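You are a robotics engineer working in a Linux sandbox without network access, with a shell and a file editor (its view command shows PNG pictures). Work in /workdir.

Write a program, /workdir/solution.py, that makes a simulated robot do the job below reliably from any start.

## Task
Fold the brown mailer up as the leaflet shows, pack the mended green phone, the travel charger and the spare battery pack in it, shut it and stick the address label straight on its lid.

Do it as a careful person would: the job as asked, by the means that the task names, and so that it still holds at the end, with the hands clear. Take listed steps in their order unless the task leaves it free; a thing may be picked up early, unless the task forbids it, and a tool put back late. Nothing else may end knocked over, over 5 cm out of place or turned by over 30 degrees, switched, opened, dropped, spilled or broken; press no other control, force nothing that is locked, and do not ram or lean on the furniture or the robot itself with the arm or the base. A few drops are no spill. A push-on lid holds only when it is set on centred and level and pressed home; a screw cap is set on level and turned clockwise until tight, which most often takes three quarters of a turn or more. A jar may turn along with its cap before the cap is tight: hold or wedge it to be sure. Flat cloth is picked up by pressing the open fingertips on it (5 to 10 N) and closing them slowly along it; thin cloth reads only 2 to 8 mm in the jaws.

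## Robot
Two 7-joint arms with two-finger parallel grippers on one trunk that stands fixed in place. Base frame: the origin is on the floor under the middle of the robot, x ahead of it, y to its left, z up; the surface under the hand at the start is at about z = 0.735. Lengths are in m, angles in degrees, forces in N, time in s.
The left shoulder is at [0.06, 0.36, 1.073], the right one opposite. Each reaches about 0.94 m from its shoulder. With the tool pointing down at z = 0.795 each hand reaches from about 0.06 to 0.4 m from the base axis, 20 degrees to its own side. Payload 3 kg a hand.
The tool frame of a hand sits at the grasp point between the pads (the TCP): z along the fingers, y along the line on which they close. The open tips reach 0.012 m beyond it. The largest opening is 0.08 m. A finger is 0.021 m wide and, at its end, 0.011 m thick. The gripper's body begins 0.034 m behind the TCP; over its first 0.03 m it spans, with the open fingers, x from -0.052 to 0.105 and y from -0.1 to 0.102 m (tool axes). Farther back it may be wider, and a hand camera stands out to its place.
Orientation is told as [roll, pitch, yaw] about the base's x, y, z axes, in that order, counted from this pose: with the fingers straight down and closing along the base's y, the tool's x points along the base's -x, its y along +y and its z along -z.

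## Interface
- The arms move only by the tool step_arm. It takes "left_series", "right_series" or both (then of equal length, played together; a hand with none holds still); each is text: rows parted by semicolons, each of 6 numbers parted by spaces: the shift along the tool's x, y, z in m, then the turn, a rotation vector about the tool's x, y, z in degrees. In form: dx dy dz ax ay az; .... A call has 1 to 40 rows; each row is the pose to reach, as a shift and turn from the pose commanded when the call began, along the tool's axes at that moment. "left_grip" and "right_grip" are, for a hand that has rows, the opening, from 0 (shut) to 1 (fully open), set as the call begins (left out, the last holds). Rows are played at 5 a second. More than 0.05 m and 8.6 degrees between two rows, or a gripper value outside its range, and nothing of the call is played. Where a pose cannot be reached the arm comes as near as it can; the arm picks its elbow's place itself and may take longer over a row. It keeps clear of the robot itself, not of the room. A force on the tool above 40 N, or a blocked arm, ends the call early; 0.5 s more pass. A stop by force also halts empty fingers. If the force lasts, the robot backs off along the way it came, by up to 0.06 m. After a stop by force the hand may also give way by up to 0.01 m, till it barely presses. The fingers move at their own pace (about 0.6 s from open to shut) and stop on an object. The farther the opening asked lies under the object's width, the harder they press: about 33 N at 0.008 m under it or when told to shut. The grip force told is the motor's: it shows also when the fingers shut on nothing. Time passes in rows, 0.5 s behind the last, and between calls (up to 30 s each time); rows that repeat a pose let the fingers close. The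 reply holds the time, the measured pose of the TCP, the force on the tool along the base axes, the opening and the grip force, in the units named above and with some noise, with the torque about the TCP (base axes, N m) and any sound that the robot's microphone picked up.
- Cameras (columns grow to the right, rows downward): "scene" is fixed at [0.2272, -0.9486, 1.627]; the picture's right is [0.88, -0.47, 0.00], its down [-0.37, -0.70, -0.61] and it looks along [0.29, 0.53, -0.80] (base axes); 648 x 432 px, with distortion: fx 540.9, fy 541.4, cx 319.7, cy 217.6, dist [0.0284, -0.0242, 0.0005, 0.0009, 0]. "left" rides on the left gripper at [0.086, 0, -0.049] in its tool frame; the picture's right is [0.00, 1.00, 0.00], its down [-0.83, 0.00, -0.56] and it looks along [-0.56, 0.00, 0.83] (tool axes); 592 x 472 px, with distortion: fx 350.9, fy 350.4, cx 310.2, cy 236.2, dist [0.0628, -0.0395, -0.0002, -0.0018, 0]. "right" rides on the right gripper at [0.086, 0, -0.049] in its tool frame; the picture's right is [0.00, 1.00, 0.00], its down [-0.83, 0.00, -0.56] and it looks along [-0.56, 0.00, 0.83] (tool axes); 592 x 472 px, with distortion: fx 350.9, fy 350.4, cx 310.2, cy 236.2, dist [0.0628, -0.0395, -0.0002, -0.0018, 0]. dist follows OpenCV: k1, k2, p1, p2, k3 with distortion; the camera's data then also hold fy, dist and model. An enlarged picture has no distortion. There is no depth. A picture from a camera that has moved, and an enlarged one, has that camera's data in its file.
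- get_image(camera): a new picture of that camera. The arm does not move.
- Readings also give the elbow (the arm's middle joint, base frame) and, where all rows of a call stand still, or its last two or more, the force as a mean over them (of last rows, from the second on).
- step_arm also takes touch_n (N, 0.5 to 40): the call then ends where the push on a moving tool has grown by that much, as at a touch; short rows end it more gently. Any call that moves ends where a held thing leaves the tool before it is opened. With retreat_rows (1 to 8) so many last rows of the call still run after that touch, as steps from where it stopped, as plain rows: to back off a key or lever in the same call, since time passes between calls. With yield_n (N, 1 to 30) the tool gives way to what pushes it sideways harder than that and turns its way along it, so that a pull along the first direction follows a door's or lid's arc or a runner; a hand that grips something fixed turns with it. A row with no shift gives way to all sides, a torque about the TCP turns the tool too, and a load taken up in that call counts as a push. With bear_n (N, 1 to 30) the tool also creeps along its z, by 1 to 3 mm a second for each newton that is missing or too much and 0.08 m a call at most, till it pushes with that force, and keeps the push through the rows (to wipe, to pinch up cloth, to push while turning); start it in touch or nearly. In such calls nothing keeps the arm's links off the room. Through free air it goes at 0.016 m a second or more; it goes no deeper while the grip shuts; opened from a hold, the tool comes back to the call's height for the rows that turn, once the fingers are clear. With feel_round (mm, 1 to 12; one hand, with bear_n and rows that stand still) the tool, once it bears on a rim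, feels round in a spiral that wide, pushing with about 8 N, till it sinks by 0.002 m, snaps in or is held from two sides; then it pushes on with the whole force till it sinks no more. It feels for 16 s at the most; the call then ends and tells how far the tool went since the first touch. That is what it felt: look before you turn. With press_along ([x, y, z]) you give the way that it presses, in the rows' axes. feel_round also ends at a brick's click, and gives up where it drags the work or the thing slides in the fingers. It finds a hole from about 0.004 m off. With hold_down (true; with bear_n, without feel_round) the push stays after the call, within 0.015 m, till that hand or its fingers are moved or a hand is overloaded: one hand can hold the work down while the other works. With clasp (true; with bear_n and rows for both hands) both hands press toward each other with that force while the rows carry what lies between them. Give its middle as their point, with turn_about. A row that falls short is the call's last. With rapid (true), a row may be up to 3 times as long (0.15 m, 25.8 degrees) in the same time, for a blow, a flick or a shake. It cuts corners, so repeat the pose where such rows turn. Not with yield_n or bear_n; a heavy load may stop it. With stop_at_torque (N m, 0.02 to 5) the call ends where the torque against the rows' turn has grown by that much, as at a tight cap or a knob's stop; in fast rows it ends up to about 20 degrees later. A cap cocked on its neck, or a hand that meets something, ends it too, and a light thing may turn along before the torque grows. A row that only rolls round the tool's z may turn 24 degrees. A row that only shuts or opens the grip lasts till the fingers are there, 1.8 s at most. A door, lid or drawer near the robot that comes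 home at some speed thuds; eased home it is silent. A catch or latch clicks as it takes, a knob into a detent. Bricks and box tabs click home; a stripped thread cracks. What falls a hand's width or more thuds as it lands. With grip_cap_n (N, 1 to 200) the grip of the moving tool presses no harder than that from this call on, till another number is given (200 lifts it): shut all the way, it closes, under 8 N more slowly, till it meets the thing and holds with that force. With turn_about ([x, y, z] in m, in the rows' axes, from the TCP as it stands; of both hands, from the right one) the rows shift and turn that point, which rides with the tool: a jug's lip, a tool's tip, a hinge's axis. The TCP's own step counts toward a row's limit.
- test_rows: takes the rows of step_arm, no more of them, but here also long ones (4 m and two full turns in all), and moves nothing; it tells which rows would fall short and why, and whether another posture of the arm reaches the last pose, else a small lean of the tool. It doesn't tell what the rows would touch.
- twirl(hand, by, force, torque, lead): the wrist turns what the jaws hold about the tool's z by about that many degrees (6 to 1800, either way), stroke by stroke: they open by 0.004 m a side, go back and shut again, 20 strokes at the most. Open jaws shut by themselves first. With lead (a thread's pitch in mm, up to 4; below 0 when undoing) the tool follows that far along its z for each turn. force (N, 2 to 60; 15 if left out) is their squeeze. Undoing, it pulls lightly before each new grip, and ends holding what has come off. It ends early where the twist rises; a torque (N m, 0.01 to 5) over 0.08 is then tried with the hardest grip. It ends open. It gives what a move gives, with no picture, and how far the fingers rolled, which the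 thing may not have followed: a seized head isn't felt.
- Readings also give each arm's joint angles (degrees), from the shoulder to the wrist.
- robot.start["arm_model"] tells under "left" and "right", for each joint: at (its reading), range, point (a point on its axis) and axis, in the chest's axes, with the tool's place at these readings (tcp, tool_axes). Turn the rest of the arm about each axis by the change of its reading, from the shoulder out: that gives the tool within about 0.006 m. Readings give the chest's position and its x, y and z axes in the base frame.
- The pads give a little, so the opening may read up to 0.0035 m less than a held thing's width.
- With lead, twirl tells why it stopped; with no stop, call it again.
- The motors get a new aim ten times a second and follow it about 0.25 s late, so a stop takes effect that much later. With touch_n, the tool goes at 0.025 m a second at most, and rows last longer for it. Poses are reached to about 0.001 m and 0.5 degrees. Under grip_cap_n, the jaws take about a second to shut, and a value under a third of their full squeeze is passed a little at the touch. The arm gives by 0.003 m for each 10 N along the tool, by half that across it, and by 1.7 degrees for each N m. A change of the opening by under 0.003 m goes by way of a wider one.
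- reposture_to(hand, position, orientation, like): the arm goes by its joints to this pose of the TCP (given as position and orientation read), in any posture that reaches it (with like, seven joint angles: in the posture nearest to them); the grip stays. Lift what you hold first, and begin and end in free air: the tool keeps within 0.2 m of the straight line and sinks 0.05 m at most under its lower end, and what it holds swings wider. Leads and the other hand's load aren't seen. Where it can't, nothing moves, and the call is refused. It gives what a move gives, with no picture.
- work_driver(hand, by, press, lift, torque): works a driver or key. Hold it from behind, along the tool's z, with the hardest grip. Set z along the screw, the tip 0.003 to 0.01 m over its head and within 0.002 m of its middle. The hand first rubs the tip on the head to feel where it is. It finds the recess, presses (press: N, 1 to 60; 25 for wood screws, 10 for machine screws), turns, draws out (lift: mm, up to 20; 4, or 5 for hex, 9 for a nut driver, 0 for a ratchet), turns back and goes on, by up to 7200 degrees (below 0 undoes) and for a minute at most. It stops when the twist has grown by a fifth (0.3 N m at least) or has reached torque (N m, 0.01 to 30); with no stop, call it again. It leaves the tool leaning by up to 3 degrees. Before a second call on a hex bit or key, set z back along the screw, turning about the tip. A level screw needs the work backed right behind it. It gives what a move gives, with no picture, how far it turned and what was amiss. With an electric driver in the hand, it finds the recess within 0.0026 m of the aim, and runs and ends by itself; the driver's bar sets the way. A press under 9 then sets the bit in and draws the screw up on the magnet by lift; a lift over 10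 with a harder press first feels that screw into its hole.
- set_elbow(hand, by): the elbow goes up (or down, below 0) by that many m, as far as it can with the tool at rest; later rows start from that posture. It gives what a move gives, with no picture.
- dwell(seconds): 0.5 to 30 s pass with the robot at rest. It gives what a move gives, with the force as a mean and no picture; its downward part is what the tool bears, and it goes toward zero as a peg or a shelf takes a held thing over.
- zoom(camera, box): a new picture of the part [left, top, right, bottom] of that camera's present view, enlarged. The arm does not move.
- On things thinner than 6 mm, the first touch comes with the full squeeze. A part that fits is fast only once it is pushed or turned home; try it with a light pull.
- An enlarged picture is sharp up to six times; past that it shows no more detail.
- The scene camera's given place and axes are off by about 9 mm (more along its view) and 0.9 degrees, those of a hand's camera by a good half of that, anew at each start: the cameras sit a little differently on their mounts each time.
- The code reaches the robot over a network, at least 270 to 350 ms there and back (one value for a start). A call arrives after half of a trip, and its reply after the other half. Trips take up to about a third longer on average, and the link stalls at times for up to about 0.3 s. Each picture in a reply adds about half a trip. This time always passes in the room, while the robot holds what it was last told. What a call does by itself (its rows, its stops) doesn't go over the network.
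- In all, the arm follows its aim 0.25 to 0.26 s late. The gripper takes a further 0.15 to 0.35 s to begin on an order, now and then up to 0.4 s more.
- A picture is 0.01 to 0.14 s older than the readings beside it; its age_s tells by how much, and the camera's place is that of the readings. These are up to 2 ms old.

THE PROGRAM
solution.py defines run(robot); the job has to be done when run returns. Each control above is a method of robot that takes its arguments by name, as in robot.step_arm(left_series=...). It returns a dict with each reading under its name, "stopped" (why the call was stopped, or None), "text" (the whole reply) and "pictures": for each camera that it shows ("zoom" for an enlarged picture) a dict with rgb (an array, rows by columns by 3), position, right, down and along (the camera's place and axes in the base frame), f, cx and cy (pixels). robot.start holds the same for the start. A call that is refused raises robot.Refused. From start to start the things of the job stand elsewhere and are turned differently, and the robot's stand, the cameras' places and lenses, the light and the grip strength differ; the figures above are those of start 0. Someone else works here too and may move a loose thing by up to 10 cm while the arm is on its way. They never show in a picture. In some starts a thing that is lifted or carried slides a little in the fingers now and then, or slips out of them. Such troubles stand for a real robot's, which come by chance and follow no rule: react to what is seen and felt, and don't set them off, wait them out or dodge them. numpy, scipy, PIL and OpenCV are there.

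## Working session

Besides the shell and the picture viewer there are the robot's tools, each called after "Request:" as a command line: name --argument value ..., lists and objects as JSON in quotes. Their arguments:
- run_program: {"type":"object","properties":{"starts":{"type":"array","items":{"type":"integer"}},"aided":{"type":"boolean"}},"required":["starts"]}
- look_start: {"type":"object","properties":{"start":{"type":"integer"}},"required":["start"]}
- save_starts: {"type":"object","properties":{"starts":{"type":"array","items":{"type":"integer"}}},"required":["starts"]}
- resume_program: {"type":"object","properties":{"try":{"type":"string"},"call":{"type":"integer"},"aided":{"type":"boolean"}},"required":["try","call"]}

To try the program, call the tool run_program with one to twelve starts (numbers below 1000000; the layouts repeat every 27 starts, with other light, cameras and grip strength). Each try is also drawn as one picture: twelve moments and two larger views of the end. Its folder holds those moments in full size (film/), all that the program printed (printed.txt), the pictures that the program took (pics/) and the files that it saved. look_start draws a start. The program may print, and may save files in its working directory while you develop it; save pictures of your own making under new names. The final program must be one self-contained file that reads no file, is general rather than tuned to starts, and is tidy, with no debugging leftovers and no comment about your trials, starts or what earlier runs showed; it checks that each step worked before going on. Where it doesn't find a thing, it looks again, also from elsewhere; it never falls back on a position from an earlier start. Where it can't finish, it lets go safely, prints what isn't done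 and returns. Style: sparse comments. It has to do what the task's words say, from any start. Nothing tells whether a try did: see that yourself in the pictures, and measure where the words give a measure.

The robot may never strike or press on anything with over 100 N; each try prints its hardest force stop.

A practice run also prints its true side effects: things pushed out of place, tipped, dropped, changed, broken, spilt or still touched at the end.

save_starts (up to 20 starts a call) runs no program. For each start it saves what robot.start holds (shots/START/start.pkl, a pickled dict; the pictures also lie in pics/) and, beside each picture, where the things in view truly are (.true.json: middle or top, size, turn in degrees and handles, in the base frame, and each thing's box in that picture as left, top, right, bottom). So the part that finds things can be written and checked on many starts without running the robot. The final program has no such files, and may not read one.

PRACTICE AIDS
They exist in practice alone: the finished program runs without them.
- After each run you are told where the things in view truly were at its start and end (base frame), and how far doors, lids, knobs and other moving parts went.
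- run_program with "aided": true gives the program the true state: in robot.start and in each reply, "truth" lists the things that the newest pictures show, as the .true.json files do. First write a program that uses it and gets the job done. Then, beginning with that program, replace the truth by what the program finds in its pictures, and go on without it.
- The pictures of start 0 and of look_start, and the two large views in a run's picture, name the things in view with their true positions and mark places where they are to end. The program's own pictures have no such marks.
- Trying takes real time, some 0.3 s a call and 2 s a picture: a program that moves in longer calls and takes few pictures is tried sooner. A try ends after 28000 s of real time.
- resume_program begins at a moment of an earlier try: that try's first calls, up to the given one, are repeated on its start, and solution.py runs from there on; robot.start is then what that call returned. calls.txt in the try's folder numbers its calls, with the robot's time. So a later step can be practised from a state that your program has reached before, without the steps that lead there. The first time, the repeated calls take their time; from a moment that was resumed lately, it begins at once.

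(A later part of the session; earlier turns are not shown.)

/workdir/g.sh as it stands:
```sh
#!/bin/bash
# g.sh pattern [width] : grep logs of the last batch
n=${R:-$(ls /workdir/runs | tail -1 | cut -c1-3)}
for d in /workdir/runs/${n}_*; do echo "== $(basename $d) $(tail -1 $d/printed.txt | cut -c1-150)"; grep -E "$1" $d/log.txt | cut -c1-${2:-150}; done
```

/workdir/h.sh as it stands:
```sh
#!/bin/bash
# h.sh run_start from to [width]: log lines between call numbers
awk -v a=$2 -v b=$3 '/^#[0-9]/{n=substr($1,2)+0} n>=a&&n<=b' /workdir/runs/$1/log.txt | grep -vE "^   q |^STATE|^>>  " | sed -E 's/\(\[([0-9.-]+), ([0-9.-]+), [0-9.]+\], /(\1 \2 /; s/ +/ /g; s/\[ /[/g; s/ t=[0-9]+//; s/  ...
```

```bash
cd /workdir; cat dev/job.py dev/debug.py
```

```text
CAMERA=vec(86,0,-49)
POSE=dict(x=20,y=20,yaw=8)
MOUNT={h:{(h,i):v for i,v in enumerate((.5,.5,.5,5,5,10))} for h in HANDS}
SHOULDER=60-360j
def view(P,a,off,far):
    """The pose that has the camera look at P from heading a, off degrees from the vertical."""
    R=lean(a+180,26-off,a); return P+far*(heading(a)*sin(off)+UP*cos(off))-R@CAMERA,R
def flat(p): return complex(p[0],p[1])
class Watch(Fold):
    def __init__(s,robot):
        super().__init__(robot); s.box={}; s.matched=s.ready=False; s.items={}; s.mat=None; s.label=None; s.b.room=s.room
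    def room(s,balls):
        """How far the balls of an arm stay from the leaflet, the label feeder and the mailer."""
        P,r=balls[:,:3],balls[:,3]; high=P[:,2]-TABLE
        if s.mat is None: return (high-r).min()
        leaflet=np.maximum((s.mat[0]+225-P[:,0])*cos(25)+high*sin(25),high-275)
        feeder=np.maximum(s.mat[1]+255-P[:,1],high-85)
        box=np.maximum(np.linalg.norm((P-s.c)[:,:2],axis=1)-150,high-s.top+75)
        return (np.min([leaflet,feeder,box,high-25],axis=0)-r).min()
    def snap(s,camera='right'):
        b=s.b; b.r.dwell(seconds=.5)
        return Shot(camera,b.pic(camera),np.vstack([shadow(b.chain[h],b.joints(h),b.width(h)) for h in HANDS]))
    def look(s,P,headings,off,far):
        b=s.b; s.rise('right'); options=[]
        for more in(0,12,24):
            for a in headings:
                pose=view(P,a,off+more,far); options.append((b.posture('right',[pose])[0][0],pose))
                if options[-1][0]>3: b.fly('right',[pose]); return s.snap()
        b.fly('right',[max(options,key=lambda o:o[0])[1]]); return s.snap()
    def believe(s,box): s.box=box; s.place(vec(box['x'],box['y'],CARD),Rz(box['yaw']))
    def survey(s):
        """Finds the flat blank, and by it the true mounting of the camera."""
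        for x,y in((580,-400),(560,-500),(600,-300),(500,-400),(660,-400)):
            shots=[s.look(vec(x,y,MAT),(180,-135),15,480)]
            box=refine(shots,search(shots,dict(x=x-20,y=y-10,yaw=0),190,178,10),POSE)
            print('first',support(shots,box))
            if support(shots,box)[0]<.45: continue
            s.believe(box); middle=s.c+s.M@vec(0,60,0)
            shots+=[s.look(middle,*v) for v in(((180,-150),30,380),((180,-150),10,260),((105,135),15,400),((-80,-110),15,400))]
            box=refine(shots,box,POSE|MOUNT['right'],(8,6,4,2,1,1))
            print('cal',[support([shot],box) for shot in shots])
            if min(support([shot],box)[0] for shot in shots)>.65: break
        else: raise Trouble('the mailer is not to be seen')
        s.believe(box); card=s.c+grid((0,60,0),(70,150),10)@s.M.T
        box['card']=np.median(np.vstack([rgb[seen] for rgb,seen in(shot.top_view(card,box) for shot in shots)]),axis=0)
        s.mat=find_mat(shots,box); s.tell('survey')
    def match_arms(s):
        """The two arms read their places a little differently: finds by how much."""
        b=s.b; to=vec(60,360,CARD)-s.c; P=s.c+unit(to)*max(60,norm(to)-690); shots=[]; s.park_right()
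        for a,far in((125,380),(125,230),(60,300),(190,300),(-130,330)):
            pose=view(P,a,26,far)
            if b.posture('left',[pose])[0][0]>0: b.fly('left',[pose]); shots.append(s.snap('left'))
        box=refine(shots,s.box,POSE|MOUNT['left'],(8,6,4,2,1,1)); offset=vec(box['x'],box['y'],CARD)-s.c
        print('>> LEFT',len(shots),offset,support(shots,box))
        if len(shots)>2 and norm(offset)<7: b.offset['left']=offset; b.sync('left')
        s.matched=True
    def park_right(s): s.rise('right'); s.b.fly('right',[(vec(480,-600,1050),R0)])
    def measure(s,shots,unknown):
        """Fits the mailer to the pictures; unknown gives the range of each hinge that may have moved."""
        skip=family(*unknown); loose=POSE|{k:3 for k in PANELS if k in s.box}
        for reach,turn in((0,0),(48,20),(152,60)):
            box=refine(shots,search(shots,s.box,reach,turn,8,skip) if reach else s.box,POSE,(10,6,4,2),skip); waiting=list(unknown)
            for name,(lo,hi) in unknown.items():
                waiting.remove(name); box[name]=scan(shots,box,name,span(lo,hi,3),family(*waiting))
            box=refine(shots,box,loose|{k:5 for k in unknown},(3,2,1,1)); share,count=support(shots,box)
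            print('   support %.2f'%share,count)
            if share>.62 and count>35: s.believe(box); return True
        return False
    def inspect(s,**unknown):
        """Looks at the mailer from above, and from more sides if that doesn't do."""
        yaw=s.box['yaw']; low=s.box.get('BW',0)<30; middle=s.c+s.M@(vec(0,55,0) if low else vec(0,5,40)); shots=[]; s.keep(unknown)
        sides=[180,-135,135] if low else sorted((-45,-75,-105,-135,180,150,120),key=lambda a:abs(turn_of(a-yaw+90))+abs(turn_of(a+135))*.7)
        for k,far in enumerate((400 if low else 340,440,500)):
            shots=shots[-1:]+[s.look(middle,sides[k:]+sides[:k],18,far)]
            if s.measure(shots,unknown) or(k and s.measure(shots[-1:],unknown)): return s.tell('inspect',shots[-1])
            if s.tell('BAD',shots[-1]): return
        raise Trouble('the mailer is not to be seen')
    def on_bench(s,x,y):
        x,y=vec(x,y)-s.mat
        return -235<x<(330 if y<-200 else 220) and -700<y<255
    def seen(s,shot,kind,P,half=260):
        found=[f[1:] for f in spot(shot,s.box,kind,(P[0],P[1],TABLE+SIZES[kind][2]),(half,half)) if s.on_bench(*f[1:3])]
        return vec(*found[0]) if found else None
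    def still_there(s,kind):
        x,y,yaw=s.items[kind]; w,l,high=SIZES[kind]
        rgb,seen=s.snap().top_view(vec(x,y,TABLE+high+2)+grid((0,0,0),(w/2+12,l/2+12),1)@Rz(yaw).T,s.box)
        mask=np.zeros(seen.shape,np.uint8); cv2.drawContours(mask,outlines(coloured(kind,rgb,s.box)|~seen,11,5),-1,1,-1)
        print('   hover %.2f'%mask[14:-14,14:-14].mean(),'%.2f'%seen[14:-14,14:-14].mean())
        return mask[14:-14,14:-14].mean()>.8
    def find(s,kind):
        """Looks closely at a thing where it was last seen, else searches the bench for it."""
        for x,y in((0,-370),(0,-100),(-110,-470),(130,-330),(60,-500),(0,100),(0,-300)):
            for close in range(2):
                if s.items.get(kind) is None: break
                P=np.r_[s.items[kind][:2],TABLE]; out=np.angle(flat(P)-SHOULDER,True)
                s.items[kind]=s.seen(s.look(P,(out-90,out-130,out+180,out+120),4,max(250,s.top+20)),kind,P,170)
                if s.items[kind] is not None and norm((s.items[kind]-P)[:2])<45: s.tell_item(kind); return s.items[kind]
            P=np.r_[s.mat+(x,y),TABLE]; s.items[kind]=s.seen(s.look(P,(180,-120),12,430),kind,P)
        raise Trouble('the %s is not to be seen'%kind)
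    def find_things(s):
        P=np.r_[s.mat+(10,-370),TABLE]; shot=s.look(P,(180,-120),12,430)
        s.items={kind:s.seen(shot,kind,P) for kind in('battery','charger','phone')}
        for kind,pose in list(s.items.items()):
            if pose is None: s.find(kind)
    def find_label(s):
        for x,y,far in((-60,325,280),(-20,325,380),(-110,300,380),(40,350,380)):
            P=np.r_[s.mat+(x,y),LABEL]; found=spot(s.look(P,(215,240,180),20,far),s.box,'label',P,(170,110))
            if found:
                s.label=vec(*found[0][1:3],LABEL),(found[0][3]+180)%180-90; s.tell_item('label'); return
        raise Trouble('the label is not to be seen')
class Job(Watch):
    def achieve(s,what,act,done,tries=3):
        """Repeats a step, which ends with a look, till it has worked."""
        print('>> STEP',what,'at time',s.b.last['time'])
        for attempt in range(tries):
            try: act()
            except Trouble as why:
                print('>> TROUBLE',why); s.retreat(); s.inspect(**s.unsure)
            if done(): s.unsure={}; return
            print('>> AGAIN',what)
        raise Trouble(what)
    def check(s): s.inspect(**s.unsure)
    def retreat(s):
        b=s.b; s.braced=None
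        for h in('right','left'):
            b.sync(h)
            if s.at(h)[2]<s.top-5:
                b.shift(h,0,grip=min(80,b.width(h)+14),hold=3,soft=True,grip_cap_n=200)
                b.shift(h,-b.cmd[h][1][:,2]*50,step=12,soft=True,loose=True); b.shift(h,UP*(s.top-s.at(h)[2]),soft=True,loose=True)
        s.park_left()
    def park_left(s):
        if s.braced is not None: s.let_go('left',30); s.braced=None
        s.rise('left')
        if s.b.pose('left')[0][1]<200: s.b.fly('left',[(vec(430,250,1030),R0)])
    def surface(s,p,reach):
        """The highest ground within reach of a point."""
        if s.box.get('BW',0)<30 and s.blank_gap(p)<reach: return CARD+1.5
        return MAT if (np.abs(p[:2]-s.mat)<vec(220,240)+reach).all() else TABLE
    def blank_gap(s,p):
        x,y,_=s.M.T@(np.r_[p[:2],0]-s.c)
        return -max(cv2.pointPolygonTest(np.float32(panel[3]),(x,y),True) for panel in PANELS.values())
    def finger_gap(s,kind,p,R,w):
        """How far the open fingers stay from the other things."""
        tips=np.array([p+R@vec(x,g*(w/2+y),TIP) for g in(-1,1) for x in(-11,0,11) for y in(0,12)])*[1,1,0]; gaps=[30]
        for other,pose in s.items.items():
            if other!=kind and pose is not None:
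                half=vec(SIZES[other][0],SIZES[other][1]+34*(other=='charger'),99)/2
                gaps.append(box_dist((tips-np.r_[pose[:2],0])@Rz(pose[2]),-half,half).min())
        return min(gaps)
    def carry_thing(s,kind,path,w,bare):
        """Takes a thing at the second pose of the path, and lets go of it at the last."""
        h='right'; b=s.b; p,R=path[1]; s.rise(h); b.fly(h,path)
        b.go(h,p+UP*85,grip=min(80,w+20))
        if not s.still_there(kind): raise Trouble('it has moved')
        b.go(h,p+UP*30,hold=1); b.sync(h)
        if b.go(h,p,touch_n=9,step=8)['stopped']: raise Trouble('a finger met something')
        b.shift(h,0,grip=0,hold=5,grip_cap_n=200)
        if abs(b.width(h)-w)>5: raise Trouble('missed')
        s.holding=kind
        for part in([(p+UP*12,R)],path[2:-1]):
            b.via(h,part,step=22,ang=6,hold=2,soft=True)
            if b.width(h)<w-8: s.holding=None; s.items[kind][:2]=b.pose(h)[0][:2]; raise Trouble('slipped')
            if b.last['stopped']: raise Trouble(b.last['stopped'])
        p=path[-1][0]; b.sync(h); b.go(h,np.r_[p[:2],b.cmd[h][0][2]],hold=1)
        b.go(h,p,step=4,hold=2,soft=True,touch_n=7 if bare else 20)
        b.shift(h,0,grip=w+(16 if bare else 7),hold=3,soft=True); s.holding=None; b.shift(h,-b.cmd[h][1][:,2]*70+UP*20,loose=True)
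    def in_the_way(s,kind):
        p=s.items[kind]; r=np.hypot(*SIZES[kind][:2])/2; R=lean(0,0,p[2]+90)
        return (p[1]+r>s.clear_line() or s.blank_gap(p)<r+20 or abs(flat(p)-SHOULDER)>765
                or s.finger_gap(kind,np.r_[p[:2],TABLE],R,SIZES[kind][0]+20)<4)
    def clear_line(s): return min(s.station('left side')[0][1],s.station('right side')[0][1])-290
    def free_place(s,kind):
        r=np.hypot(*SIZES[kind][:2])/2; others=[flat(p) for k,p in s.items.items() if k!=kind]
        def room(p):
            x,y=p[:2]-s.mat; far=abs(flat(p)-SHOULDER)
            return min(s.clear_line()-p[1]-r,x+232-r,y+640-r,max(110-x,y+540)-r,745-far,s.blank_gap(p)-r-45,*(abs(flat(p)-o)-112 for o in others))
        places=grid(np.r_[s.mat+(-20,-470),TABLE],(160,140),20).reshape(-1,3)
        return max(places,key=lambda p:min(room(p),12)-abs(flat(p)-flat(s.mat)+480j)/60)
    def set_aside(s,kind):
        *c,yaw=s.find(kind); c=vec(*c,0); goal=s.free_place(kind); options=[]; b=s.b
        for w,axis in((SIZES[kind][0],yaw),(SIZES[kind][1],yaw+90))[:1+(kind=='battery')]:
            for cam in(axis+90,axis-90):
                for t in(0,)if abs(flat(c)-SHOULDER)<750 else(0,15,30):
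                    R=lean(cam,t*np.sign((SHOULDER-flat(c)).conjugate().__mul__(phasor(cam)).real),cam)
                    low=s.surface(c,36)+3+drop(R); p=c+UP*low; end=goal*[1,1,0]+UP*(low-6)
                    for turn in(0,turn_of(180-cam)):
                        way=[(p+(end-p)*k*[1,1,0]+UP*42,Rz(turn*k)@R) for k in np.linspace(0,1,7)]
                        path=[(p+UP*(s.top-10),R),(p,R)]+way+[(end,way[-1][1])]
                        options.append((min(b.posture('right',path)[0][0],10)+3*min(s.finger_gap(kind,p,R,w+20),8)-t/10-abs(turn)/60-w/10,path,w,turn))
        _,path,w,turn=max(options,key=lambda o:o[0])
        s.carry_thing(kind,path,w,True); s.items[kind]=vec(*goal[:2],yaw+turn)
    def clear_bench(s):
        failed=None
        for attempt in range(10):
            kinds=[k for k in s.items if s.in_the_way(k)]
            if not kinds: return
            kinds=[k for k in kinds if k!=failed] or kinds
            kind=max(kinds,key=lambda k:s.finger_gap(k,np.r_[s.items[k][:2],TABLE],lean(0,0,s.items[k][2]+90),SIZES[k][0]+20))
            try: s.set_aside(kind)
            except Trouble as why: print('>> TROUBLE',why); s.retreat(); s.find(kind); failed=kind
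        if any(s.blank_gap(p)<20 for p in s.items.values()): raise Trouble('a thing still lies on the mailer')
    def station(s,name):
        """Where the mailer has to stand for a step, so that both arms reach it, clear of the leaflet and the feeder."""
        x,y=s.mat
        if name=='front':
            y=min(y+45,-245); return vec(min(np.clip(x-110,420,570),115+np.sqrt(805**2-(365-y)**2)),y),185
        if name=='back':
            x=min(x-42,635); return vec(x,np.clip(y+90,-275+max(0,x-560)*.45,-235)),np.interp(x,[500,630],[172,152])
        if name=='left side': return vec(np.clip(x+30,495,545),min(y-55,-360)),78
        if name=='right side': return vec(np.clip(x+45,510,600),-395),-80
        return vec(max(510,x-150),-340),-85
    def stands_at(s,name,slack=1):
        c,yaw=s.station(name); return np.hypot(norm(c-s.c[:2])/18,turn_of(yaw-s.box['yaw'])/10)<slack
    def push_blank(s):
        h='right'; b=s.b; mat=flat(s.mat); feeder=flat(s.label[0]+heading(s.label[1])*43); things=[(flat(p),np.hypot(*SIZES[k][:2])/2) for k,p in s.items.items()]
        def gap_to(P,c,x,y): return np.maximum(abs((P-c).real)-x,abs((P-c).imag)-y)
        def blank_room(C,E):
            P=C[...,None]+E[...,None]*HULL
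            free=np.min([gap_to(P,mat+330,105,200)-15,gap_to(P,feeder,64,62)-18]+[abs(P-c)-r-18 for c,r in things],axis=0).min(-1)
            return np.minimum(free,(C+E*WEIGHT-mat).real+185)
        def finger_room(P):
            far=abs(P-SHOULDER)
            return np.min([far-340,765-far,gap_to(P,mat+330,105,290)-55,np.maximum(gap_to(P,feeder,190,185),gap_to(P,feeder,185,125))]+[abs(P-c)-r-22 for c,r in things],axis=0)
        goal,yaw=s.station('front'); c,e=flat(s.c),phasor(s.box['yaw'])
        point,normal,far=plan_push((c,e),(flat(goal),phasor(yaw)),blank_room,finger_room)
        shift,turn=pushed(point,normal,np.r_[0,span(0,far,5)]); edge=c+e*(shift+turn*point); normal=e*turn*normal; edge[0]-=normal[0]*9
        options=[]
        for cam in(180,-135,135,-90):
            n=normal/phasor(cam); P=edge-normal*(10.5*abs(n.real)+11*abs(n.imag)-1); R=lean(0,0,cam)
            way=[vec(p.real,p.imag,0) for p in P]; path=[(way[0]+UP*(CARD+s.top),R)]+[(p+UP*750,R) for p in way[::4]+way[-1:]]
            hand=np.vstack([np.c_[p+HAND_BALLS[:,:3]@R.T,HAND_BALLS[:,3]] for p,R in path[1:]])
            clear=np.minimum(gap_to(hand[:,:2]@[1,1j],feeder,64,62),gap_to(hand[:,:2]@[1,1j],mat+345,105,200))-hand[:,3]
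            options.append((min(b.posture(h,path)[0][0],10)+min(clear.min(),25),way,path))
        _,way,path=max(options,key=lambda o:o[0]); s.rise(h); b.fly(h,path)
        ground=lambda ps:MAT if (np.abs(np.array(ps)[:,:2]-s.mat)<vec(240,260)).all(1).any() else TABLE
        b.go(h,way[0]+UP*(MAT+TIP+14),grip=0,hold=2); b.sync(h)
        z=ground(way[:9])+TIP+1.2
        if b.go(h,way[0]+UP*z,touch_n=5,step=3,hold=1)['stopped'] and b.pose(h)[0][2]>z+1: raise Trouble('a finger met something')
        for k in range(1,len(way),8):
            z=ground(way[k-1:k+8])+TIP+1.2; s.level(h,z-CARD,.5); z=b.cmd[h][0][2]
            if b.via(h,[(p+UP*z,path[0][1]) for p in way[k:k+8]],hold=1,soft=True)['stopped']: break
            now=c+e*shift[:k+8][-1]; s.believe({**s.box,'x':now.real,'y':now.imag,'yaw':np.angle(e*turn[:k+8][-1],True)})
        back=-normal[-1]*4; b.shift(h,vec(back.real,back.imag,4),soft=True); b.shift(h,UP*40); b.sync(h)
        print('   expect',s.c[:2],'%.0f'%s.box['yaw'])
    def align(s):
        for attempt in range(14):
            if s.stands_at('front'): return
            try: s.push_blank()
            except Trouble as why: print('>> TROUBLE',why); s.retreat()
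            s.inspect()
        if not s.stands_at('front',2): raise Trouble('the mailer would not slide')
    def bring(s,name):
        for attempt in range(4):
            if s.stands_at(name,.8): return
            s.park_left(); s.turn_box(*s.station(name)); s.inspect()
        if not s.stands_at(name,2): raise Trouble('the mailer would not follow')
    def brace(s,g):
        """The left hand holds the box down on the side away from the work."""
        p,R,grip=(vec(168,0,0),lean(0,30,180),60) if g<0 else(vec(-91,-41,63),lean(198,34,198),0)
        if s.braced is not None and norm(s.T(p,R)[0]-s.braced)<5: return s.bear('left')
        if s.braced is not None: s.let_go('left',30)
        s.braced=None; s.fly('left',vec(168,0,120) if g<0 else vec(-120,-50,130),R,(p+UP*20,R)); s.hold('left',p,R,grip=grip)
        s.inspect(); s.braced=s.T(p,R)[0]
    def raise_front(s):
        if s.box.get('FW',0)<25: s.align()
        if not s.matched: s.match_arms(); s.park_left(); s.inspect(); s.align()
        s.unsure=dict(FW=(0,94)); s.front_wall(); s.park_left(); s.check()
    def raise_back(s):
        s.bring('back'); s.unsure=dict(BW=(0,96),L=(-12,18),TF=(-5,60)); s.back_wall(); s.park_left(); s.check()
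    def fold_ears(s,g):
        k='LR'[g>0]; s.bring('right side' if g>0 else 'left side'); s.brace(g)
        s.unsure={k+'BE':(-15,120),k+'FE':(-15,120)}; s.ears(g); s.check()
    def raise_side(s,g):
        k='LR'[g>0]; s.brace(g); s.clicked=False
        s.unsure={k+'OW':(0,100),k+'WT':(0,100),k+'IW':(0,100)}; s.side(g); s.lock(g); s.clicked=True; s.box.update({k+'OW':90,k+'WT':87,k+'IW':93}); s.unsure={}; s.check()
    def open_lid(s):
        s.brace(1); s.unsure=dict(L=(-70,10)); s.lid_back(); s.park_left(); s.check()
    def pack(s,kind):
        s.bring('packing'); *c,yaw=s.find(kind); c=vec(*c,0); w=SIZES[kind][0]; options=[]
        low,p,R=dict(battery=(6,vec(27,0,31),lean(0,0,-90)),charger=(7,vec(-23,0,31),lean(0,0,-90)),phone=(2,vec(0,4,44),lean(-90,15,0)))[kind]
        p,R=s.T(p,R); c[2]=s.surface(c,36)+TIP+low; up,over=[np.r_[v[:2],CARD+170] for v in(c,p)]
        for cam in(90,-90):
            Rc=lean(0,0,yaw+cam); d=turn_of(rotvec(R@Rc.T)[2])
            for turn in(d,d-360*np.sign(d)):
                way=[(up+(over-up)*k,Rz(turn*k)@Rc) for k in np.linspace(0,1,int(abs(turn)/40)+3)]
                path=[(up+UP*(s.top-170),Rc),(c,Rc)]+way+[(over,R),(p+UP*22,R),(p,R)]
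                if abs(turn)<290: options.append((s.b.posture('right',path)[0][0]-abs(turn)/60,path))
        s.carry_thing(kind,max(options,key=lambda o:o[0])[1],w,False); s.items[kind]=np.r_[p[:2],0]; s.check()
    def packed(s,kind):
        shot=s.look(s.c+UP*20,[s.box['yaw']-a for a in(90,60,120)],10,300)
        rgb,seen=shot.top_view(s.c+grid((0,0,38 if kind=='phone' else 20),(82,46),1)@s.M.T,s.box)
        area=max([cv2.contourArea(c) for c in outlines(coloured(kind,rgb,s.box)&seen,9,5)],default=0)
        print('   packed',kind,area); s.tell_item(kind)
        return area>.3*np.prod(SIZES[kind][:2])
    def close_lid(s):
        s.bring('packing'); s.unsure=dict(L=(-60,105)); s.wings(); s.shut(); s.top=150; s.park_left()
        s.box.update(L=95,TF=88,LLW=92,RLW=92); s.check()
    def stick_label(s):
        s.bring_shut(); s.find_label(); s.inspect(); s.park_right()
        s.take_label(*s.label); s.lay_label(); s.park_left(); s.inspect()
    def bring_shut(s): pass
    def steps(s):
        def prepare(): s.park_left(); s.survey(); s.find_label(); s.find_things(); s.clear_bench(); s.inspect(); s.ready=True
        angle=lambda k:s.box.get(k,0)
        yield 'finding the things',prepare,lambda:s.ready
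        yield 'raising the front wall',s.raise_front,lambda:angle('FW')>74
        yield 'raising the back wall',s.raise_back,lambda:angle('BW')>76
        for g,k,name in((-1,'L','left'),(1,'R','right')):
            yield 'folding the %s ears in'%name,lambda:s.fold_ears(g),lambda:min(angle(k+'FE'),angle(k+'BE'))>62
            yield 'locking the %s wall'%name,lambda:s.raise_side(g),lambda:s.clicked
        yield 'bending the lid back',s.open_lid,lambda:angle('L')<-24
        for kind in('battery','charger','phone'): yield 'packing the '+kind,lambda:s.pack(kind),lambda:s.packed(kind)
        yield 'shutting the lid',s.close_lid,lambda:angle('BW')+angle('L')>172
        yield 'sticking the label on',s.stick_label,lambda:True
NAMES=dict(phone='mended green phone',charger='travel charger',battery='spare battery pack',label='address label')
LOOKS=[]; CHEAT=True
_snap=Watch.snap
def snap(s,camera='right'):
    shot=_snap(s,camera); b=s.b; shot.truth=dict(b.truth); shot.n=b.r._n
    LOOKS.append(dict(n=b.r._n,cam=camera,q={h:b.joints(h) for h in HANDS},w={h:float(b.width(h)) for h in HANDS},truth=dict(b.truth),box=dict(s.box),unknown=getattr(s,'_unknown',None),mat=s.mat))
    s._shot=shot; return shot
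def keep(s,unknown): s._unknown=unknown
def tell(s,tag,shot=None):
    b=s.b; T=dict((shot or s._shot).truth); s._unknown=None
    if not T and 'truth' not in b.r.start:
        print('>> SEE',tag,s.c[:2],'%.1f'%s.box['yaw'],' '.join('%s=%.0f'%(k,v) for k,v in s.box.items() if k in PANELS)); save(s); return
    if s.box.get('FW') is not None or 'brown mailer' not in T: T.update(s.rep('',(0,0,20),half=90))
    if s.box.get('BW',0)>30: T.update(s.rep('',(0,50,130),half=50))
    LOOKS[-1]['truth']=T; A={short(k):t['now'] for k,t in T.items() if 'now' in t}; bad=tag=='BAD'
    if 'brown mailer' in T:
        c,M=blank_pose(list(T.values())); yaw=rotvec(M)[2]; d=(s.c-c)[:2]
        if tag=='survey': s.bias=d; print('mat',s.mat,'bias',d,np.array([s.box['right',i] for i in range(6)]),s.box['card']*255)
        d=d-s.bias; e=turn_of(s.box['yaw']-yaw); wrong=[k for k in A if abs(s.box.get(k,0)-A[k])>(5 if k in('FW','BW','L') else 14)]
        bad=bad or norm(d)>3 or abs(e)>2 or bool(set(wrong)&set(LOOKS[-1]['unknown'] or()))
        print('>> SEE' +' WRONG'*bad,tag,'#%d'%s._shot.n,s.c[:2],'%.1f'%s.box['yaw'],'err',d,'%.1f'%e,' '.join('%s=%.0f/%.0f'%(k,s.box.get(k,0),A[k]) for k in sorted(A) if k in wrong or k in(LOOKS[-1]['unknown'] or()) or k in('FW','BW','L') and k in s.box))
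        if bad and CHEAT: s.believe({**s.box,**{k:v for k,v in A.items() if k in s.box or abs(v)>14},'x':c[0]+s.bias[0],'y':c[1]+s.bias[1],'yaw':yaw})
    save(s); return tag=='BAD' and CHEAT and 'brown mailer' in T
def tell_item(s,kind):
    t=s._shot.truth.get(NAMES[kind]); p=np.r_[s.label[0][:2],s.label[1]] if kind=='label' else s.items[kind]
    print('   item',kind,p,t and (t['centre'],t['yaw'],t['tilt']))
def save(s): pickle.dump(LOOKS,open('looks.pkl','wb'))
Watch.snap,Watch.keep,Watch.tell,Watch.tell_item=snap,keep,tell,tell_item
_rep=Fold.rep
Fold.rep=lambda s,tag,*a,**k:_rep(s,tag,*a,**k) if 'truth' in s.b.r.start and(REP or tag=='') else {}
REP=True
def dump(s):
    keep=('box','items','mat','label','top','braced','clicked','bias','matched'); s.off=s.b.offset['left']; keep+=('off',)
    print('STATE',repr({k:getattr(s,k,None) for k in keep}).replace('\n','').replace('np.float64','').replace('np.float32','').replace('array(','np.array(').replace(', dtype=float32',''))
def drive(robot,upto=99,state=None,first=0,extra=None):
    s=Job(robot)
    if state: s.__dict__.update(state); s.believe(s.box); s.b.offset['left']=s.off; s.b.sync('left')
    for i,step in enumerate(s.steps()):
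        if i<first: continue
        if i>=upto: break
        s.step=i
        with np.printoptions(precision=4): dump(s)
        s.achieve(*step)
        if extra: extra(s,i)
    print('>> END at time',s.b.last['time'],'cpu',time.process_time())
    return s
```

```bash
cd /workdir; ls runs | tail -14; R=092 ./g.sh "^>> (SEE|STEP|TROUBLE|AGAIN|side|ears done|pried)" 210
```

```text
090_start15
090_start18
090_start19
090_start2
090_start4
090_start5
090_start6
091_start0
091_start10
091_start2
091_start6
092_start4
092_start6
092_start7
== 092_start4 <run_path>.Trouble: folding the left ears in
>> STEP finding the things at time 0.0
>> SEE survey #17 [ 567.4 -371.8] 102.9 err [0. 0.] -0.1 
>> TROUBLE missed
>> SEE inspect #77 [ 567.7 -371.7] 102.9 err [0.1 0.2] 0.1 
>> STEP raising the front wall at time 166.9
>> SEE inspect #96 [ 427.4 -433. ] 136.2 err [-0.9  0.7] 0.2 
>> SEE inspect #114 [ 419.6 -355.6] 176.5 err [-0.8  1. ] 0.1 
>> SEE inspect #127 [ 418.4 -368.8] 177.6 err [-0.2  0.5] -0.1 
>> SEE inspect #147 [ 418.3 -369.1] 177.6 err [-0.2  0.2] -0.1 
>> pried True FW=42 ([0.416, -0.368, 0.738], 178.0, 0)
>> SEE inspect #185 [ 418.5 -370. ] 177.9 err [0.1 0.3] 0.2 FW=87/86
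>> STEP raising the back wall at time 410.5
>> SEE inspect #197 [ 495.9 -278.5] 172.1 err [-0.3  0.1] 0.0 FW=85/84
>> pried True TF=55 ([0.493, -0.276, 0.739], 172.0, 0)
>> SEE inspect #247 [ 496.  -276.4] 172.6 err [-0.   0.2] 0.6 BW=86/86 FW=84/84 L=3/1 TF=24/26
>> STEP folding the left ears in at time 557.3
>> SEE inspect #260 [ 548.4 -465.1] 78.0 err [-0.6  0.5] 0.0 BW=81/81 FW=85/85 L=2/1
>> SEE inspect #271 [ 548.9 -464.9] 78.1 err [-0.   0.8] 0.2 BW=81/81 FW=85/85 L=1/1
>> SEE inspect #298 [ 548.9 -464.8] 78.2 err [-0.7  0.5] -0.2 BW=73/73 FW=86/71 L=0/1
>> AGAIN folding the left ears in
>> SEE inspect #326 [ 549.3 -464.4] 78.2 err [-0.3  0.6] -0.1 BW=74/74 FW=86/71 L=1/1
>> AGAIN folding the left ears in
>> SEE inspect #354 [ 549.3 -464.4] 78.2 err [-0.4  0.6] 0.2 BW=74/74 FW=86/71 L=1/1
>> AGAIN folding the left ears in
== 092_start6 <run_path>.Trouble: folding the right ears in
>> STEP finding the things at time 0.0
>> SEE survey #17 [ 633.7 -462.5] 160.2 err [0. 0.] 0.0 
>> TROUBLE it has moved
>> TROUBLE it has moved
>> TROUBLE it has moved
>> TROUBLE it has moved
>> TROUBLE it has moved
>> TROUBLE it has moved
>> TROUBLE it has moved
>> TROUBLE it has moved
>> TROUBLE a thing still lies on the mailer
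>> SEE inspect #176 [ 633.4 -462.7] 160.2 err [-0.3 -0.2] -0.0 
>> AGAIN finding the things
>> SEE survey #191 [ 633.8 -462.5] 160.2 err [0. 0.] 0.0 
>> TROUBLE it has moved
>> TROUBLE it has moved
>> TROUBLE it has moved
>> TROUBLE it has moved
>> TROUBLE it has moved
>> TROUBLE it has moved
>> TROUBLE it has moved
>> TROUBLE it has moved
>> TROUBLE it has moved
>> TROUBLE it has moved
>> TROUBLE a thing still lies on the mailer
>> SEE inspect #342 [ 633.6 -462.5] 160.2 err [-0.3 -0.1] -0.0 
>> AGAIN finding the things
>> SEE survey #357 [ 633.6 -462.4] 160.1 err [0. 0.] -0.0 
>> TROUBLE it has moved
>> SEE inspect #408 [ 633.5 -462.4] 160.1 err [-0.2 -0.1] -0.1 
>> STEP raising the front wall at time 746.7
>> SEE inspect #426 [ 583.1 -457.3] 175.9 err [ 0.2 -0. ] -0.1 
>> SEE inspect #451 [ 574.7 -258.6] -175.6 err [ 0.5 -0.8] -0.1 
>> SEE inspect #471 [ 574.8 -258.7] -175.7 err [ 0.6 -0.9] -0.1 
>> pried True FW=43 ([0.574, -0.261, 0.738], -175.0, 0)
>> SEE inspect #506 [ 575.4 -259.3] -175.5 err [ 0.4 -0.9] 0.0 FW=86/86
>> STEP raising the back wall at time 950.1
>> SEE inspect #518 [ 634.3 -231.8] 152.0 err [ 0.4 -0.8] -0.4 FW=85/85
>> pried True FW=85 TF=54 ([0.632, -0.232, 0.739], 153.0, 0)
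>> SEE WRONG inspect #566 [ 635.1 -230.1] 152.5 err [ 1.1 -0.7] -0.5 BW=97/89 FW=84/84 L=3/2 TF=-8/25
>> STEP folding the left ears in at time 1076.9
>> SEE inspect #583 [ 547. -364.] 78.0 err [0.4 0.4] -0.0 BW=88/80 FW=85/85 L=1/0
>> SEE inspect #594 [ 547.2 -364.7] 77.9 err [ 0.3 -0.4] -0.3 BW=87/80 FW=85/85 L=1/0
>> SEE WRONG BAD #621 [ 547.2 -364.7] 77.9 err [-0.1 -0.4] -0.1 BW=87/73 FW=85/70 L=1/0
>> STEP locking the left wall at time 1190.7
>> ears done LFE=85 RBE=-18 RLW=-8 ([0.546, -0.367, 0.739], 78.0, 0)
>> pried True LBE=80 LFE=85 LIW=37 LWT=14 RBE=-18 ([0.546, -0.367, 0.739], 78.0, 0)
>> side pried LFE=85 LIW=15 RBE=-18 RLW=-8 ([0.546, -0.367, 0.739], 78.0, 0)
>> side 24 LFE=85 LIW=38 LOW=16 LWT=14 RBE=-18 ([0.546, -0.367, 0.739], 78.0, 1)
>> side up LFE=86 LIW=62 LOW=70 LWT=13 RBE=-18 ([0.546, -0.367, 0.739], 78.0, 0)
>> side 45 LFE=87 LIW=66 LOW=73 LWT=13 RBE=-18 ([0.546, -0.367, 0.739], 78.0, 0)
>> side 95 LBE=88 LFE=88 LIW=98 LOW=82 LWT=11 ([0.546, -0.366, 0.739], 78.0, 0)
>> side rolled LBE=91 LFE=91 LIW=136 LOW=90 LWT=7 RBE=-18 ([0.546, -0.366, 0.738], 78.0, 0)
>> side pressed LBE=90 LFE=90 LIW=102 LOW=90 LWT=79 RBE=-18 ([0.546, -0.366, 0.738], 78.0, 0)
>> side pressed LBE=90 LFE=90 LIW=100 LOW=90 LWT=80 RBE=-18 ([0.546, -0.366, 0.738], 78.0, 0)
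>> side home LBE=90 LFE=90 LIW=96 LOW=90 LWT=84 RBE=-18 ([0.546, -0.366, 0.738], 78.0, 0)
>> side rest LFE=89 LIW=96 LOW=90 LWT=84 RBE=-18 ([0.546, -0.366, 0.739], 78.0, 0)
>> SEE WRONG inspect #677 [ 542.3 -364.3] 76.2 err [-4.7 -0.3] -2.0 BW=69/84 FW=79/85 L=-2/1
>> STEP folding the right ears in at time 1288.1
>> SEE inspect #696 [ 599.3 -390.8] -79.8 err [-0.7 -0.4] 0.2 BW=83/84 FW=86/85 L=2/0
>> SEE inspect #707 [ 599.2 -391.1] -79.8 err [-1.1 -0.4] 0.1 BW=83/84 FW=86/85 L=2/0
>> SEE inspect #734 [ 597.9 -392.8] -79.4 err [-2.4 -0.3] 1.0 BW=80/84 FW=86/83 L=4/0
>> AGAIN folding the right ears in
>> SEE inspect #762 [ 598.3 -393.6] -79.2 err [-2.6 -0.2] 1.1 BW=80/83 FW=86/83 L=4/0
>> AGAIN folding the right ears in
>> SEE inspect #790 [ 598.1 -395.6] -79.6 err [-2.8 -0.6] 0.7 BW=80/83 FW=86/83 L=4/0
>> AGAIN folding the right ears in
== 092_start7 <run_path>.Trouble: locking the left wall
>> STEP finding the things at time 0.0
>> SEE survey #17 [ 545.  -282.5] 131.6 err [0. 0.] -0.2 
>> SEE inspect #60 [ 544.9 -282.2] 131.6 err [-0.2  0.5] -0.1 
>> STEP raising the front wall at time 131.5
>> SEE inspect #85 [ 503.3 -312.4] 142.8 err [-0.3  0.3] -0.1 
>> SEE inspect #105 [ 511.1 -290.7] 151.3 err [-0.8  1.2] 0.3 
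>> SEE inspect #122 [ 412.8 -277.6] 178.5 err [0.1 0.8] -0.1 
>> SEE inspect #133 [ 409.9 -258.4] -179.2 err [-0.4  0.9] 0.3 
>> SEE inspect #153 [ 409.9 -258.4] -179.2 err [-0.4  1. ] 0.2 
>> pried True FW=43 ([0.412, -0.259, 0.738], -179.0, 0)
>> SEE inspect #188 [ 409.7 -259.8] -178.8 err [-0.4  0.4] 0.2 FW=86/86
>> STEP raising the back wall at time 396.8
>> SEE inspect #200 [ 491.1 -237.8] 171.8 err [0.1 0.8] -0.2 FW=85/84
>> pried True FW=84 TF=54 ([0.492, -0.237, 0.739], 172.0, 0)
>> SEE inspect #249 [ 490.2 -235.8] 172.5 err [0.2 0.4] 0.5 BW=86/87 FW=84/84 L=3/2 TF=24/25
>> STEP folding the left ears in at time 535.6
>> SEE inspect #262 [ 542.3 -367.4] 78.1 err [-0.5  0.8] 0.1 BW=86/79 FW=85/85 L=4/1
>> SEE inspect #273 [ 543.1 -367.9] 77.8 err [0.3 0.2] -0.3 BW=85/79 FW=85/85 L=4/1
>> SEE WRONG BAD #300 [ 543.1 -367.9] 77.8 err [-0.3  0.2] -0.5 BW=85/71 FW=85/69 L=4/1
>> STEP locking the left wall at time 643.3
>> ears done LFE=83 ([0.545, -0.368, 0.739], 78.0, 0)
>> pried True LFE=83 LIW=-14 LOW=-14 LWT=-28 RIW=7 ROW=5 RWT=7 ([0.547, -0.36, 0.785], 78.0, 19)
>> side pried LFE=83 LOW=3 LWT=-9 ([0.545, -0.367, 0.739], 78.0, 0)
>> side 24 LFE=83 LWT=-8 ([0.543, -0.367, 0.739], 77.0, 0)
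>> side up LBE=82 LFE=83 ([0.543, -0.367, 0.739], 77.0, 0)
>> side 45 FW=86 LBE=82 LFE=83 ([0.543, -0.367, 0.739], 77.0, 0)
>> side 95 LBE=82 LFE=83 LWT=-8 ([0.543, -0.367, 0.739], 77.0, 0)
>> side rolled FW=85 LBE=82 LFE=85 LWT=-8 ([0.543, -0.367, 0.739], 77.0, 0)
>> side pressed FW=88 LBE=82 LFE=89 LOW=3 LWT=-8 ([0.544, -0.367, 0.739], 78.0, 0)
>> side pressed FW=88 LBE=82 LFE=89 LOW=3 LWT=-8 ([0.544, -0.367, 0.738], 78.0, 0)
>> side home FW=87 LBE=82 LFE=88 LOW=3 LWT=-8 ([0.544, -0.367, 0.739], 78.0, 0)
>> side pressed FW=85 LBE=82 LFE=89 LOW=3 LWT=-8 ([0.542, -0.367, 0.738], 77.0, 0)
>> side pressed FW=85 LBE=82 LFE=89 LOW=3 LWT=-8 ([0.542, -0.367, 0.738], 77.0, 0)
>> side home FW=83 LBE=82 LFE=88 LOW=3 LWT=-8 ([0.542, -0.367, 0.738], 77.0, 0)
>> side pressed FW=82 LBE=82 LFE=88 LOW=3 LWT=-8 ([0.54, -0.367, 0.738], 77.0, 0)
>> side pressed FW=81 LBE=82 LFE=88 LOW=3 LWT=-8 ([0.54, -0.367, 0.738], 77.0, 0)
>> side home FW=81 LBE=82 LFE=83 LOW=3 LWT=-8 ([0.541, -0.367, 0.739], 77.0, 0)
>> side pressed FW=80 LBE=82 LFE=88 LOW=3 LWT=-8 ([0.539, -0.367, 0.738], 76.0, 0)
>> side pressed FW=80 LBE=82 LFE=88 LOW=3 LWT=-8 ([0.539, -0.367, 0.738], 76.0, 0)
>> side home FW=78 LBE=82 LFE=88 LOW=3 LWT=-8 ([0.539, -0.367, 0.738], 76.0, 0)
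>> TROUBLE no click
>> SEE inspect #386 [ 534.8 -363.7] 76.2 err [-1.9  0.8] -0.8 BW=70/85 FW=76/77 L=0/1
>> AGAIN locking the left wall
>> SEE WRONG BAD #397 [ 534.8 -363.7] 76.2 err [-2.2  0.8] -0.6 BW=70/85 FW=76/77 L=0/1
>> ears done LFE=83 LWT=-8 ([0.539, -0.364, 0.739], 77.0, 0)
>> pried True LFE=83 LIW=-14 LOW=8 LWT=-51 RIW=6 ROW=4 RWT=6 ([0.54, -0.359, 0.776], 77.0, 16)
>> side pried LFE=83 LOW=5 LWT=-17 ([0.539, -0.364, 0.74], 77.0, 1)
>> side 24 LBE=82 LFE=83 LOW=4 LWT=-15 ([0.538, -0.364, 0.74], 76.0, 1)
>> side up FW=86 LBE=82 LFE=83 ([0.538, -0.364, 0.74], 76.0, 1)
>> side 45 FW=86 LBE=82 LFE=83 ([0.538, -0.364, 0.74], 76.0, 1)
>> side 95 FW=86 LBE=81 LFE=83 LOW=4 ([0.538, -0.364, 0.74], 76.0, 1)
>> side rolled FW=85 LBE=81 LFE=91 LOW=4 LWT=-15 ([0.538, -0.364, 0.74], 76.0, 1)
>> side pressed FW=88 LBE=81 LFE=90 LOW=6 LWT=-15 ([0.539, -0.364, 0.738], 77.0, 0)
>> side pressed FW=89 LBE=81 LFE=90 LOW=6 LWT=-15 ([0.539, -0.364, 0.738], 77.0, 0)
>> side home FW=87 LBE=81 LFE=86 LOW=6 LWT=-15 ([0.539, -0.364, 0.738], 77.0, 0)
>> side pressed FW=86 LBE=81 LFE=89 LOW=6 LWT=-15 ([0.538, -0.364, 0.738], 76.0, 0)
>> side pressed FW=86 LBE=81 LFE=90 LOW=6 LWT=-15 ([0.538, -0.364, 0.738], 76.0, 0)
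>> side home FW=83 LBE=81 LFE=88 LOW=6 LWT=-15 ([0.538, -0.364, 0.738], 76.0, 0)
>> side pressed FW=82 LBE=81 LFE=89 LOW=6 LWT=-15 ([0.535, -0.364, 0.738], 75.0, 0)
>> side pressed FW=81 LBE=81 LFE=89 LOW=6 LWT=-15 ([0.536, -0.364, 0.738], 75.0, 0)
>> side home FW=79 LBE=81 LFE=90 LOW=6 LWT=-15 ([0.536, -0.364, 0.738], 75.0, 0)
>> side pressed FW=81 LBE=81 LFE=89 LOW=6 LWT=-15 ([0.535, -0.364, 0.738], 75.0, 0)
>> side pressed FW=81 LBE=81 LFE=89 LOW=6 LWT=-15 ([0.535, -0.364, 0.738], 75.0, 0)
>> side home FW=78 LBE=81 LFE=90 LOW=6 LWT=-15 ([0.535, -0.364, 0.738], 75.0, 0)
>> TROUBLE no click
>> SEE inspect #483 [ 531.9 -361.1] 75.5 err [-0.5  0.4] -0.5 BW=85/85 FW=78/78 L=1/1
>> AGAIN locking the left wall
>> SEE inspect #494 [ 532.3 -359.8] 75.5 err [-0.4  1.8] 0.1 BW=84/85 FW=78/78 L=2/1
>> ears done LFE=83 LOW=4 LWT=-15 ([0.535, -0.361, 0.74], 76.0, 1)
>> pried True LFE=83 LIW=-12 LOW=12 LWT=-56 RIW=5 ROW=5 RWT=5 ([0.536, -0.357, 0.774], 76.0, 15)
>> side pried LFE=83 LOW=5 LWT=-21 ([0.535, -0.361, 0.741], 76.0, 2)
>> side 24 LBE=81 LFE=83 LOW=4 LWT=-18 ([0.533, -0.361, 0.741], 75.0, 2)
>> side up LBE=81 LFE=83 LOW=4 ([0.533, -0.361, 0.741], 75.0, 2)
>> side 45 FW=86 LBE=81 LFE=83 ([0.533, -0.361, 0.741], 75.0, 2)
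>> side 95 LBE=81 LFE=83 LOW=4 LWT=-18 ([0.534, -0.361, 0.741], 75.0, 2)
>> side rolled FW=85 LBE=81 LFE=88 LOW=4 LWT=-18 ([0.534, -0.361, 0.741], 75.0, 1)
>> side pressed LBE=80 LFE=90 LOW=7 LWT=-17 ([0.534, -0.361, 0.738], 75.0, 0)
>> side pressed FW=84 LBE=80 LFE=90 LOW=7 LWT=-17 ([0.535, -0.361, 0.738], 75.0, 0)
>> side home FW=84 LBE=80 LFE=91 LOW=7 LWT=-17 ([0.535, -0.361, 0.738], 75.0, 0)
>> side pressed FW=83 LBE=80 LFE=90 LOW=7 LWT=-17 ([0.533, -0.361, 0.738], 75.0, 0)
>> side pressed FW=82 LBE=80 LFE=90 LOW=7 LWT=-17 ([0.533, -0.361, 0.738], 75.0, 0)
>> side home FW=82 LBE=80 LFE=92 LOW=7 LWT=-17 ([0.533, -0.361, 0.738], 75.0, 0)
>> side pressed FW=82 LBE=80 LFE=90 LOW=7 LWT=-17 ([0.533, -0.361, 0.738], 75.0, 0)
>> side pressed FW=81 LBE=80 LFE=91 LOW=7 LWT=-17 ([0.533, -0.361, 0.738], 75.0, 0)
>> side home FW=80 LBE=80 LFE=91 LOW=7 LWT=-17 ([0.533, -0.361, 0.738], 75.0, 0)
>> side pressed FW=80 LBE=80 LFE=90 LOW=7 LWT=-16 ([0.531, -0.361, 0.738], 74.0, 0)
>> side pressed FW=79 LBE=80 LFE=90 LOW=7 LWT=-16 ([0.531, -0.361, 0.738], 74.0, 0)
>> side home FW=78 LBE=80 LFE=92 LOW=7 LWT=-16 ([0.532, -0.361, 0.738], 74.0, 0)
>> TROUBLE no click
>> SEE inspect #584 [ 528.8 -358.3] 74.7 err [-0.6  0.6] -0.3 BW=84/85 FW=78/78 L=2/1
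>> AGAIN locking the left wall
```

```bash
cd /workdir; cat tmp/v1.py; ls tmp/*.py; ls runs/092_start4/pics | head -20; cat m.py; ls data | head -40
```

```text
import pickle,sys,numpy as np,time,cv2
G={};exec(open('/workdir/solution.py').read(),G);globals().update({k:v for k,v in G.items() if k not in('print','__builtins__')})
def load(s):
    st,out=pickle.load(open('/workdir/data/s%d.pkl'%s,'rb')); ch={h:Chain(st['arm_model'][h],np.array(st['chest position'])) for h in HANDS}; T={}
    for o in out:
        o['shot']=Shot(o['cam'],o['pic'],np.vstack([shadow(ch[h],o['q'][h],o['w'][h]) for h in HANDS])); T.update({t['name']:t for t in o['truth']})
    return st,out,T
def draw(shot,state,k=2):
    im=cv2.resize(np.uint8(shot.rgb[...,::-1]*255),None,fx=k,fy=k); E=Edges(shot,state); e=E.evidence(np.linspace(-1.5,1.5,5)).max(1) if len(E.k) else []
    for uv,g in zip(E.uv,e): cv2.circle(im,tuple(np.int32(((uv+.5)*k-.5)*8)),10,(0,255,0) if g>.42 else(0,0,255),-1,shift=3)
    return im
S=[0,1,2,4,5,6,10,11,13,15,18,19]
if __name__=='__main__':
  for s in S:
    st,out,T=load(s); c,M=blank_pose(list(T.values())); yaw=rotvec(M)[2]; t0=time.time()
    first=out[0]['shot']; cal=[o['shot'] for o in out if o['tag']=='cal']; sc=[o['shot'] for o in out if o['cam']=='scene']
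    a=search([first],dict(x=560,y=-410,yaw=0),190,178,10); t1=time.time(); a=refine([first],a,dict(x=20,y=20,yaw=5))
    cam=lambda n,r,t:{(n,i):r if i<3 else t for i in range(6)}
    b=refine([first]+cal,a,dict(x=20,y=20,yaw=5,**{}) |cam('right',.5,5),(8,6,4,2,1,1))
    z=refine([first]+cal,b,dict(x=20,y=20,yaw=5,z=5)|cam('right',.5,5),(2,1,1))
    e=lambda v:np.array([v['x']-c[0],v['y']-c[1],(v['yaw']-yaw+180)%360-180])
    print(s,e(a),np.round(e(b),2).tolist(),'z %.1f'%z['z'],np.array([b['right',i] for i in range(6)]),['%.2f'%support([k],b)[0] for k in [first]+cal],'%.1f %.1f'%(t1-t0,time.time()-t1))
    if s==6: cv2.imwrite('/workdir/tmp/m.png',draw(cal[1],b))
tmp/best.py
tmp/ear.py
tmp/ear2.py
tmp/ear3.py
tmp/ear4.py
tmp/ear5.py
tmp/geo.py
tmp/items.py
tmp/lib.py
tmp/lib0.py
tmp/o2.py
tmp/off.py
tmp/ortho.py
tmp/outl.py
tmp/ov.py
tmp/reach.py
tmp/rect.py
tmp/scan.py
tmp/sheet.py
tmp/show.py
tmp/stage.py
tmp/sub.py
tmp/t1.py
tmp/t2.py
tmp/t3.py
tmp/t4.py
tmp/t5.py
tmp/t6.py
tmp/t7.py
tmp/t8.py
tmp/top.py
tmp/v1.py
tmp/v2.py
tmp/v3.py
tmp/v4.py
tmp/v5.py
000_left.json
000_left.png
000_right.json
000_right.png
000_scene.json
000_scene.png
006_right.json
006_right.png
010_right.json
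010_right.png
014_right.json
014_right.png
018_right.json
018_right.png
022_right.json
022_right.png
026_right.json
026_right.png
030_right.json
030_right.png
import sys,glob,cv2,numpy as np,os
d=sorted(glob.glob('/workdir/runs/*_*'))[-1]
a=sys.argv[1:]
if a and a[0].startswith('r'): d=glob.glob('/workdir/runs/%s_*'%a[0][1:].zfill(3))[0]; a=a[1:]
fs=[f for f in sorted(glob.glob(d+'/pics/*.png')) if not os.path.basename(f).startswith('000')]
if a:
    sel=[]
    for x in a:
        if ':' in x:
            q=[int(v) if v else None for v in x.split(':')]; sel+=fs[slice(*q)]
        else: sel.append(fs[int(x)])
    fs=sel
n=len(fs);cols=1 if n==1 else 2 if n<=4 else 3 if n<=9 else 4;w={1:640,2:600,3:440,4:350}[cols];h=int(w*.72)
ims=[]
for f in fs:
    im=cv2.imread(f);k=min(w/im.shape[1],h/im.shape[0]);im=cv2.resize(im,None,fx=k,fy=k,interpolation=cv2.INTER_AREA)
    o=np.zeros((h,w,3),np.uint8);o[:im.shape[0],:im.shape[1]]=im[:h,:w];cv2.putText(o,os.path.basename(f)[:-4],(3,16),0,.55,(0,255,255),2);ims.append(o)
while len(ims)%cols: ims.append(ims[0]*0)
cv2.imwrite('/workdir/tmp/m.png',np.vstack([np.hstack(ims[i:i+cols]) for i in range(0,len(ims),cols)]));print(d,n)
s0.pkl
s1.pkl
s10.pkl
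s11.pkl
s13.pkl
s15.pkl
s18.pkl
s19.pkl
s2.pkl
s4.pkl
s5.pkl
s6.pkl
```

```bash
cd /workdir; ./h.sh 092_start7 300 320 160; echo; ./h.sh 092_start6 621 642 160
```

```text
#303 l [168.6 0.2 16.6] err [0.1 0. 0. ] 0.0 F [-1.9 0.5 29.9] w 60.1 
>> ears done LFE=83 (0.545 -0.368 78.0, 0)
#308 r [-229.5 -24.2 13.1] err [-4.9 -0.2 1.2] 0.2 F [-1.6 -1.2 0.2] w 0.2 touch
#310 r [-229. -23.6 11. ] err [-2.5 0.4 0.6] 0.4 F [-4.4 0. 1.7] w 0.2 
#311 r [-227.9 -23.8 10.3] err [-3.2 0.2 -0.1] 0.5 F [-7.5 0.1 0.4] w 0.2 
#312 r [-227.5 -23.7 10.5] err [-3.4 0.3 0.1] 0.5 F [-7.3 -0.7 -0. ] w 0.2 
#313 r [-227. -23.8 10.5] err [-3.5 0.2 0.1] 0.5 F [-8.7 0.4 -0.2] w 0.2 
#314 r [-227.3 -24.3 15.6] err [-4.1 -0.3 -0.3] 0.5 F [-8. -0.5 -0.1] w 0.2 
#315 r [-204.7 -23.2 56.6] err [-1.5 0.8 0.6] 0.3 F [-2.2 -1.9 -0.3] w 0.2 
>> pried True LFE=83 LIW=-14 LOW=-14 LWT=-28 RIW=7 ROW=5 RWT=7 (0.547 -0.36 78.0, 19)
>> side pried LFE=83 LOW=3 LWT=-9 (0.545 -0.367 78.0, 0)
#320 r [-49.8 -62.3 56.8] err [0.2 0.7 0.8] 0.4 F [-0.4 -4.9 0.6] w 0.2 
>> FW pushed FW=93 LBE=82 LFE=83 LWT=-8 (0.542 -0.367 77.0, 0)

#624 l [167.9 -0.7 16.5] err [0. -0.1 0. ] 0.1 F [0.5 2.1 29.8] w 59.7 
>> ears done LFE=85 RBE=-18 RLW=-8 (0.546 -0.367 78.0, 0)
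#630 r [-233. -24.5 10.8] err [-8.9 -0.5 -0.5] 0.3 F [-1.8 -0.2 0. ] w 0.0 touch
#631 r [-232.5 -24.4 10.9] err [-2.3 -0.4 -0.4] 0.3 F [-6.5 -1.6 0.7] w 0.0 
#632 r [-232.5 -24.2 11.3] err [-3.3 -0.2 0. ] 0.4 F [-8.4 -1.3 0.1] w 0.0 
#633 r [-232.1 -24.1 17.5] err [-3. -0.1 0.7] 0.3 F [-8.3 -0.1 0. ] w 0.0 
#634 r [-211.3 -24.3 58.3] err [-2.3 -0.3 1.4] 0.4 F [-4.9 -0.9 3.8] w 0.0 
>> pried True LBE=80 LFE=85 LIW=37 LWT=14 RBE=-18 (0.546 -0.367 78.0, 0)
>> side pried LFE=85 LIW=15 RBE=-18 RLW=-8 (0.546 -0.367 78.0, 0)
>> FW pushed BW=73 FW=93 LBE=80 LFE=85 RBE=-18 (0.546 -0.367 78.0, 0)
>> BW pushed BW=93 L=5 RBE=-18 RLW=-8 TF=26 (0.546 -0.367 78.0, 0)
```

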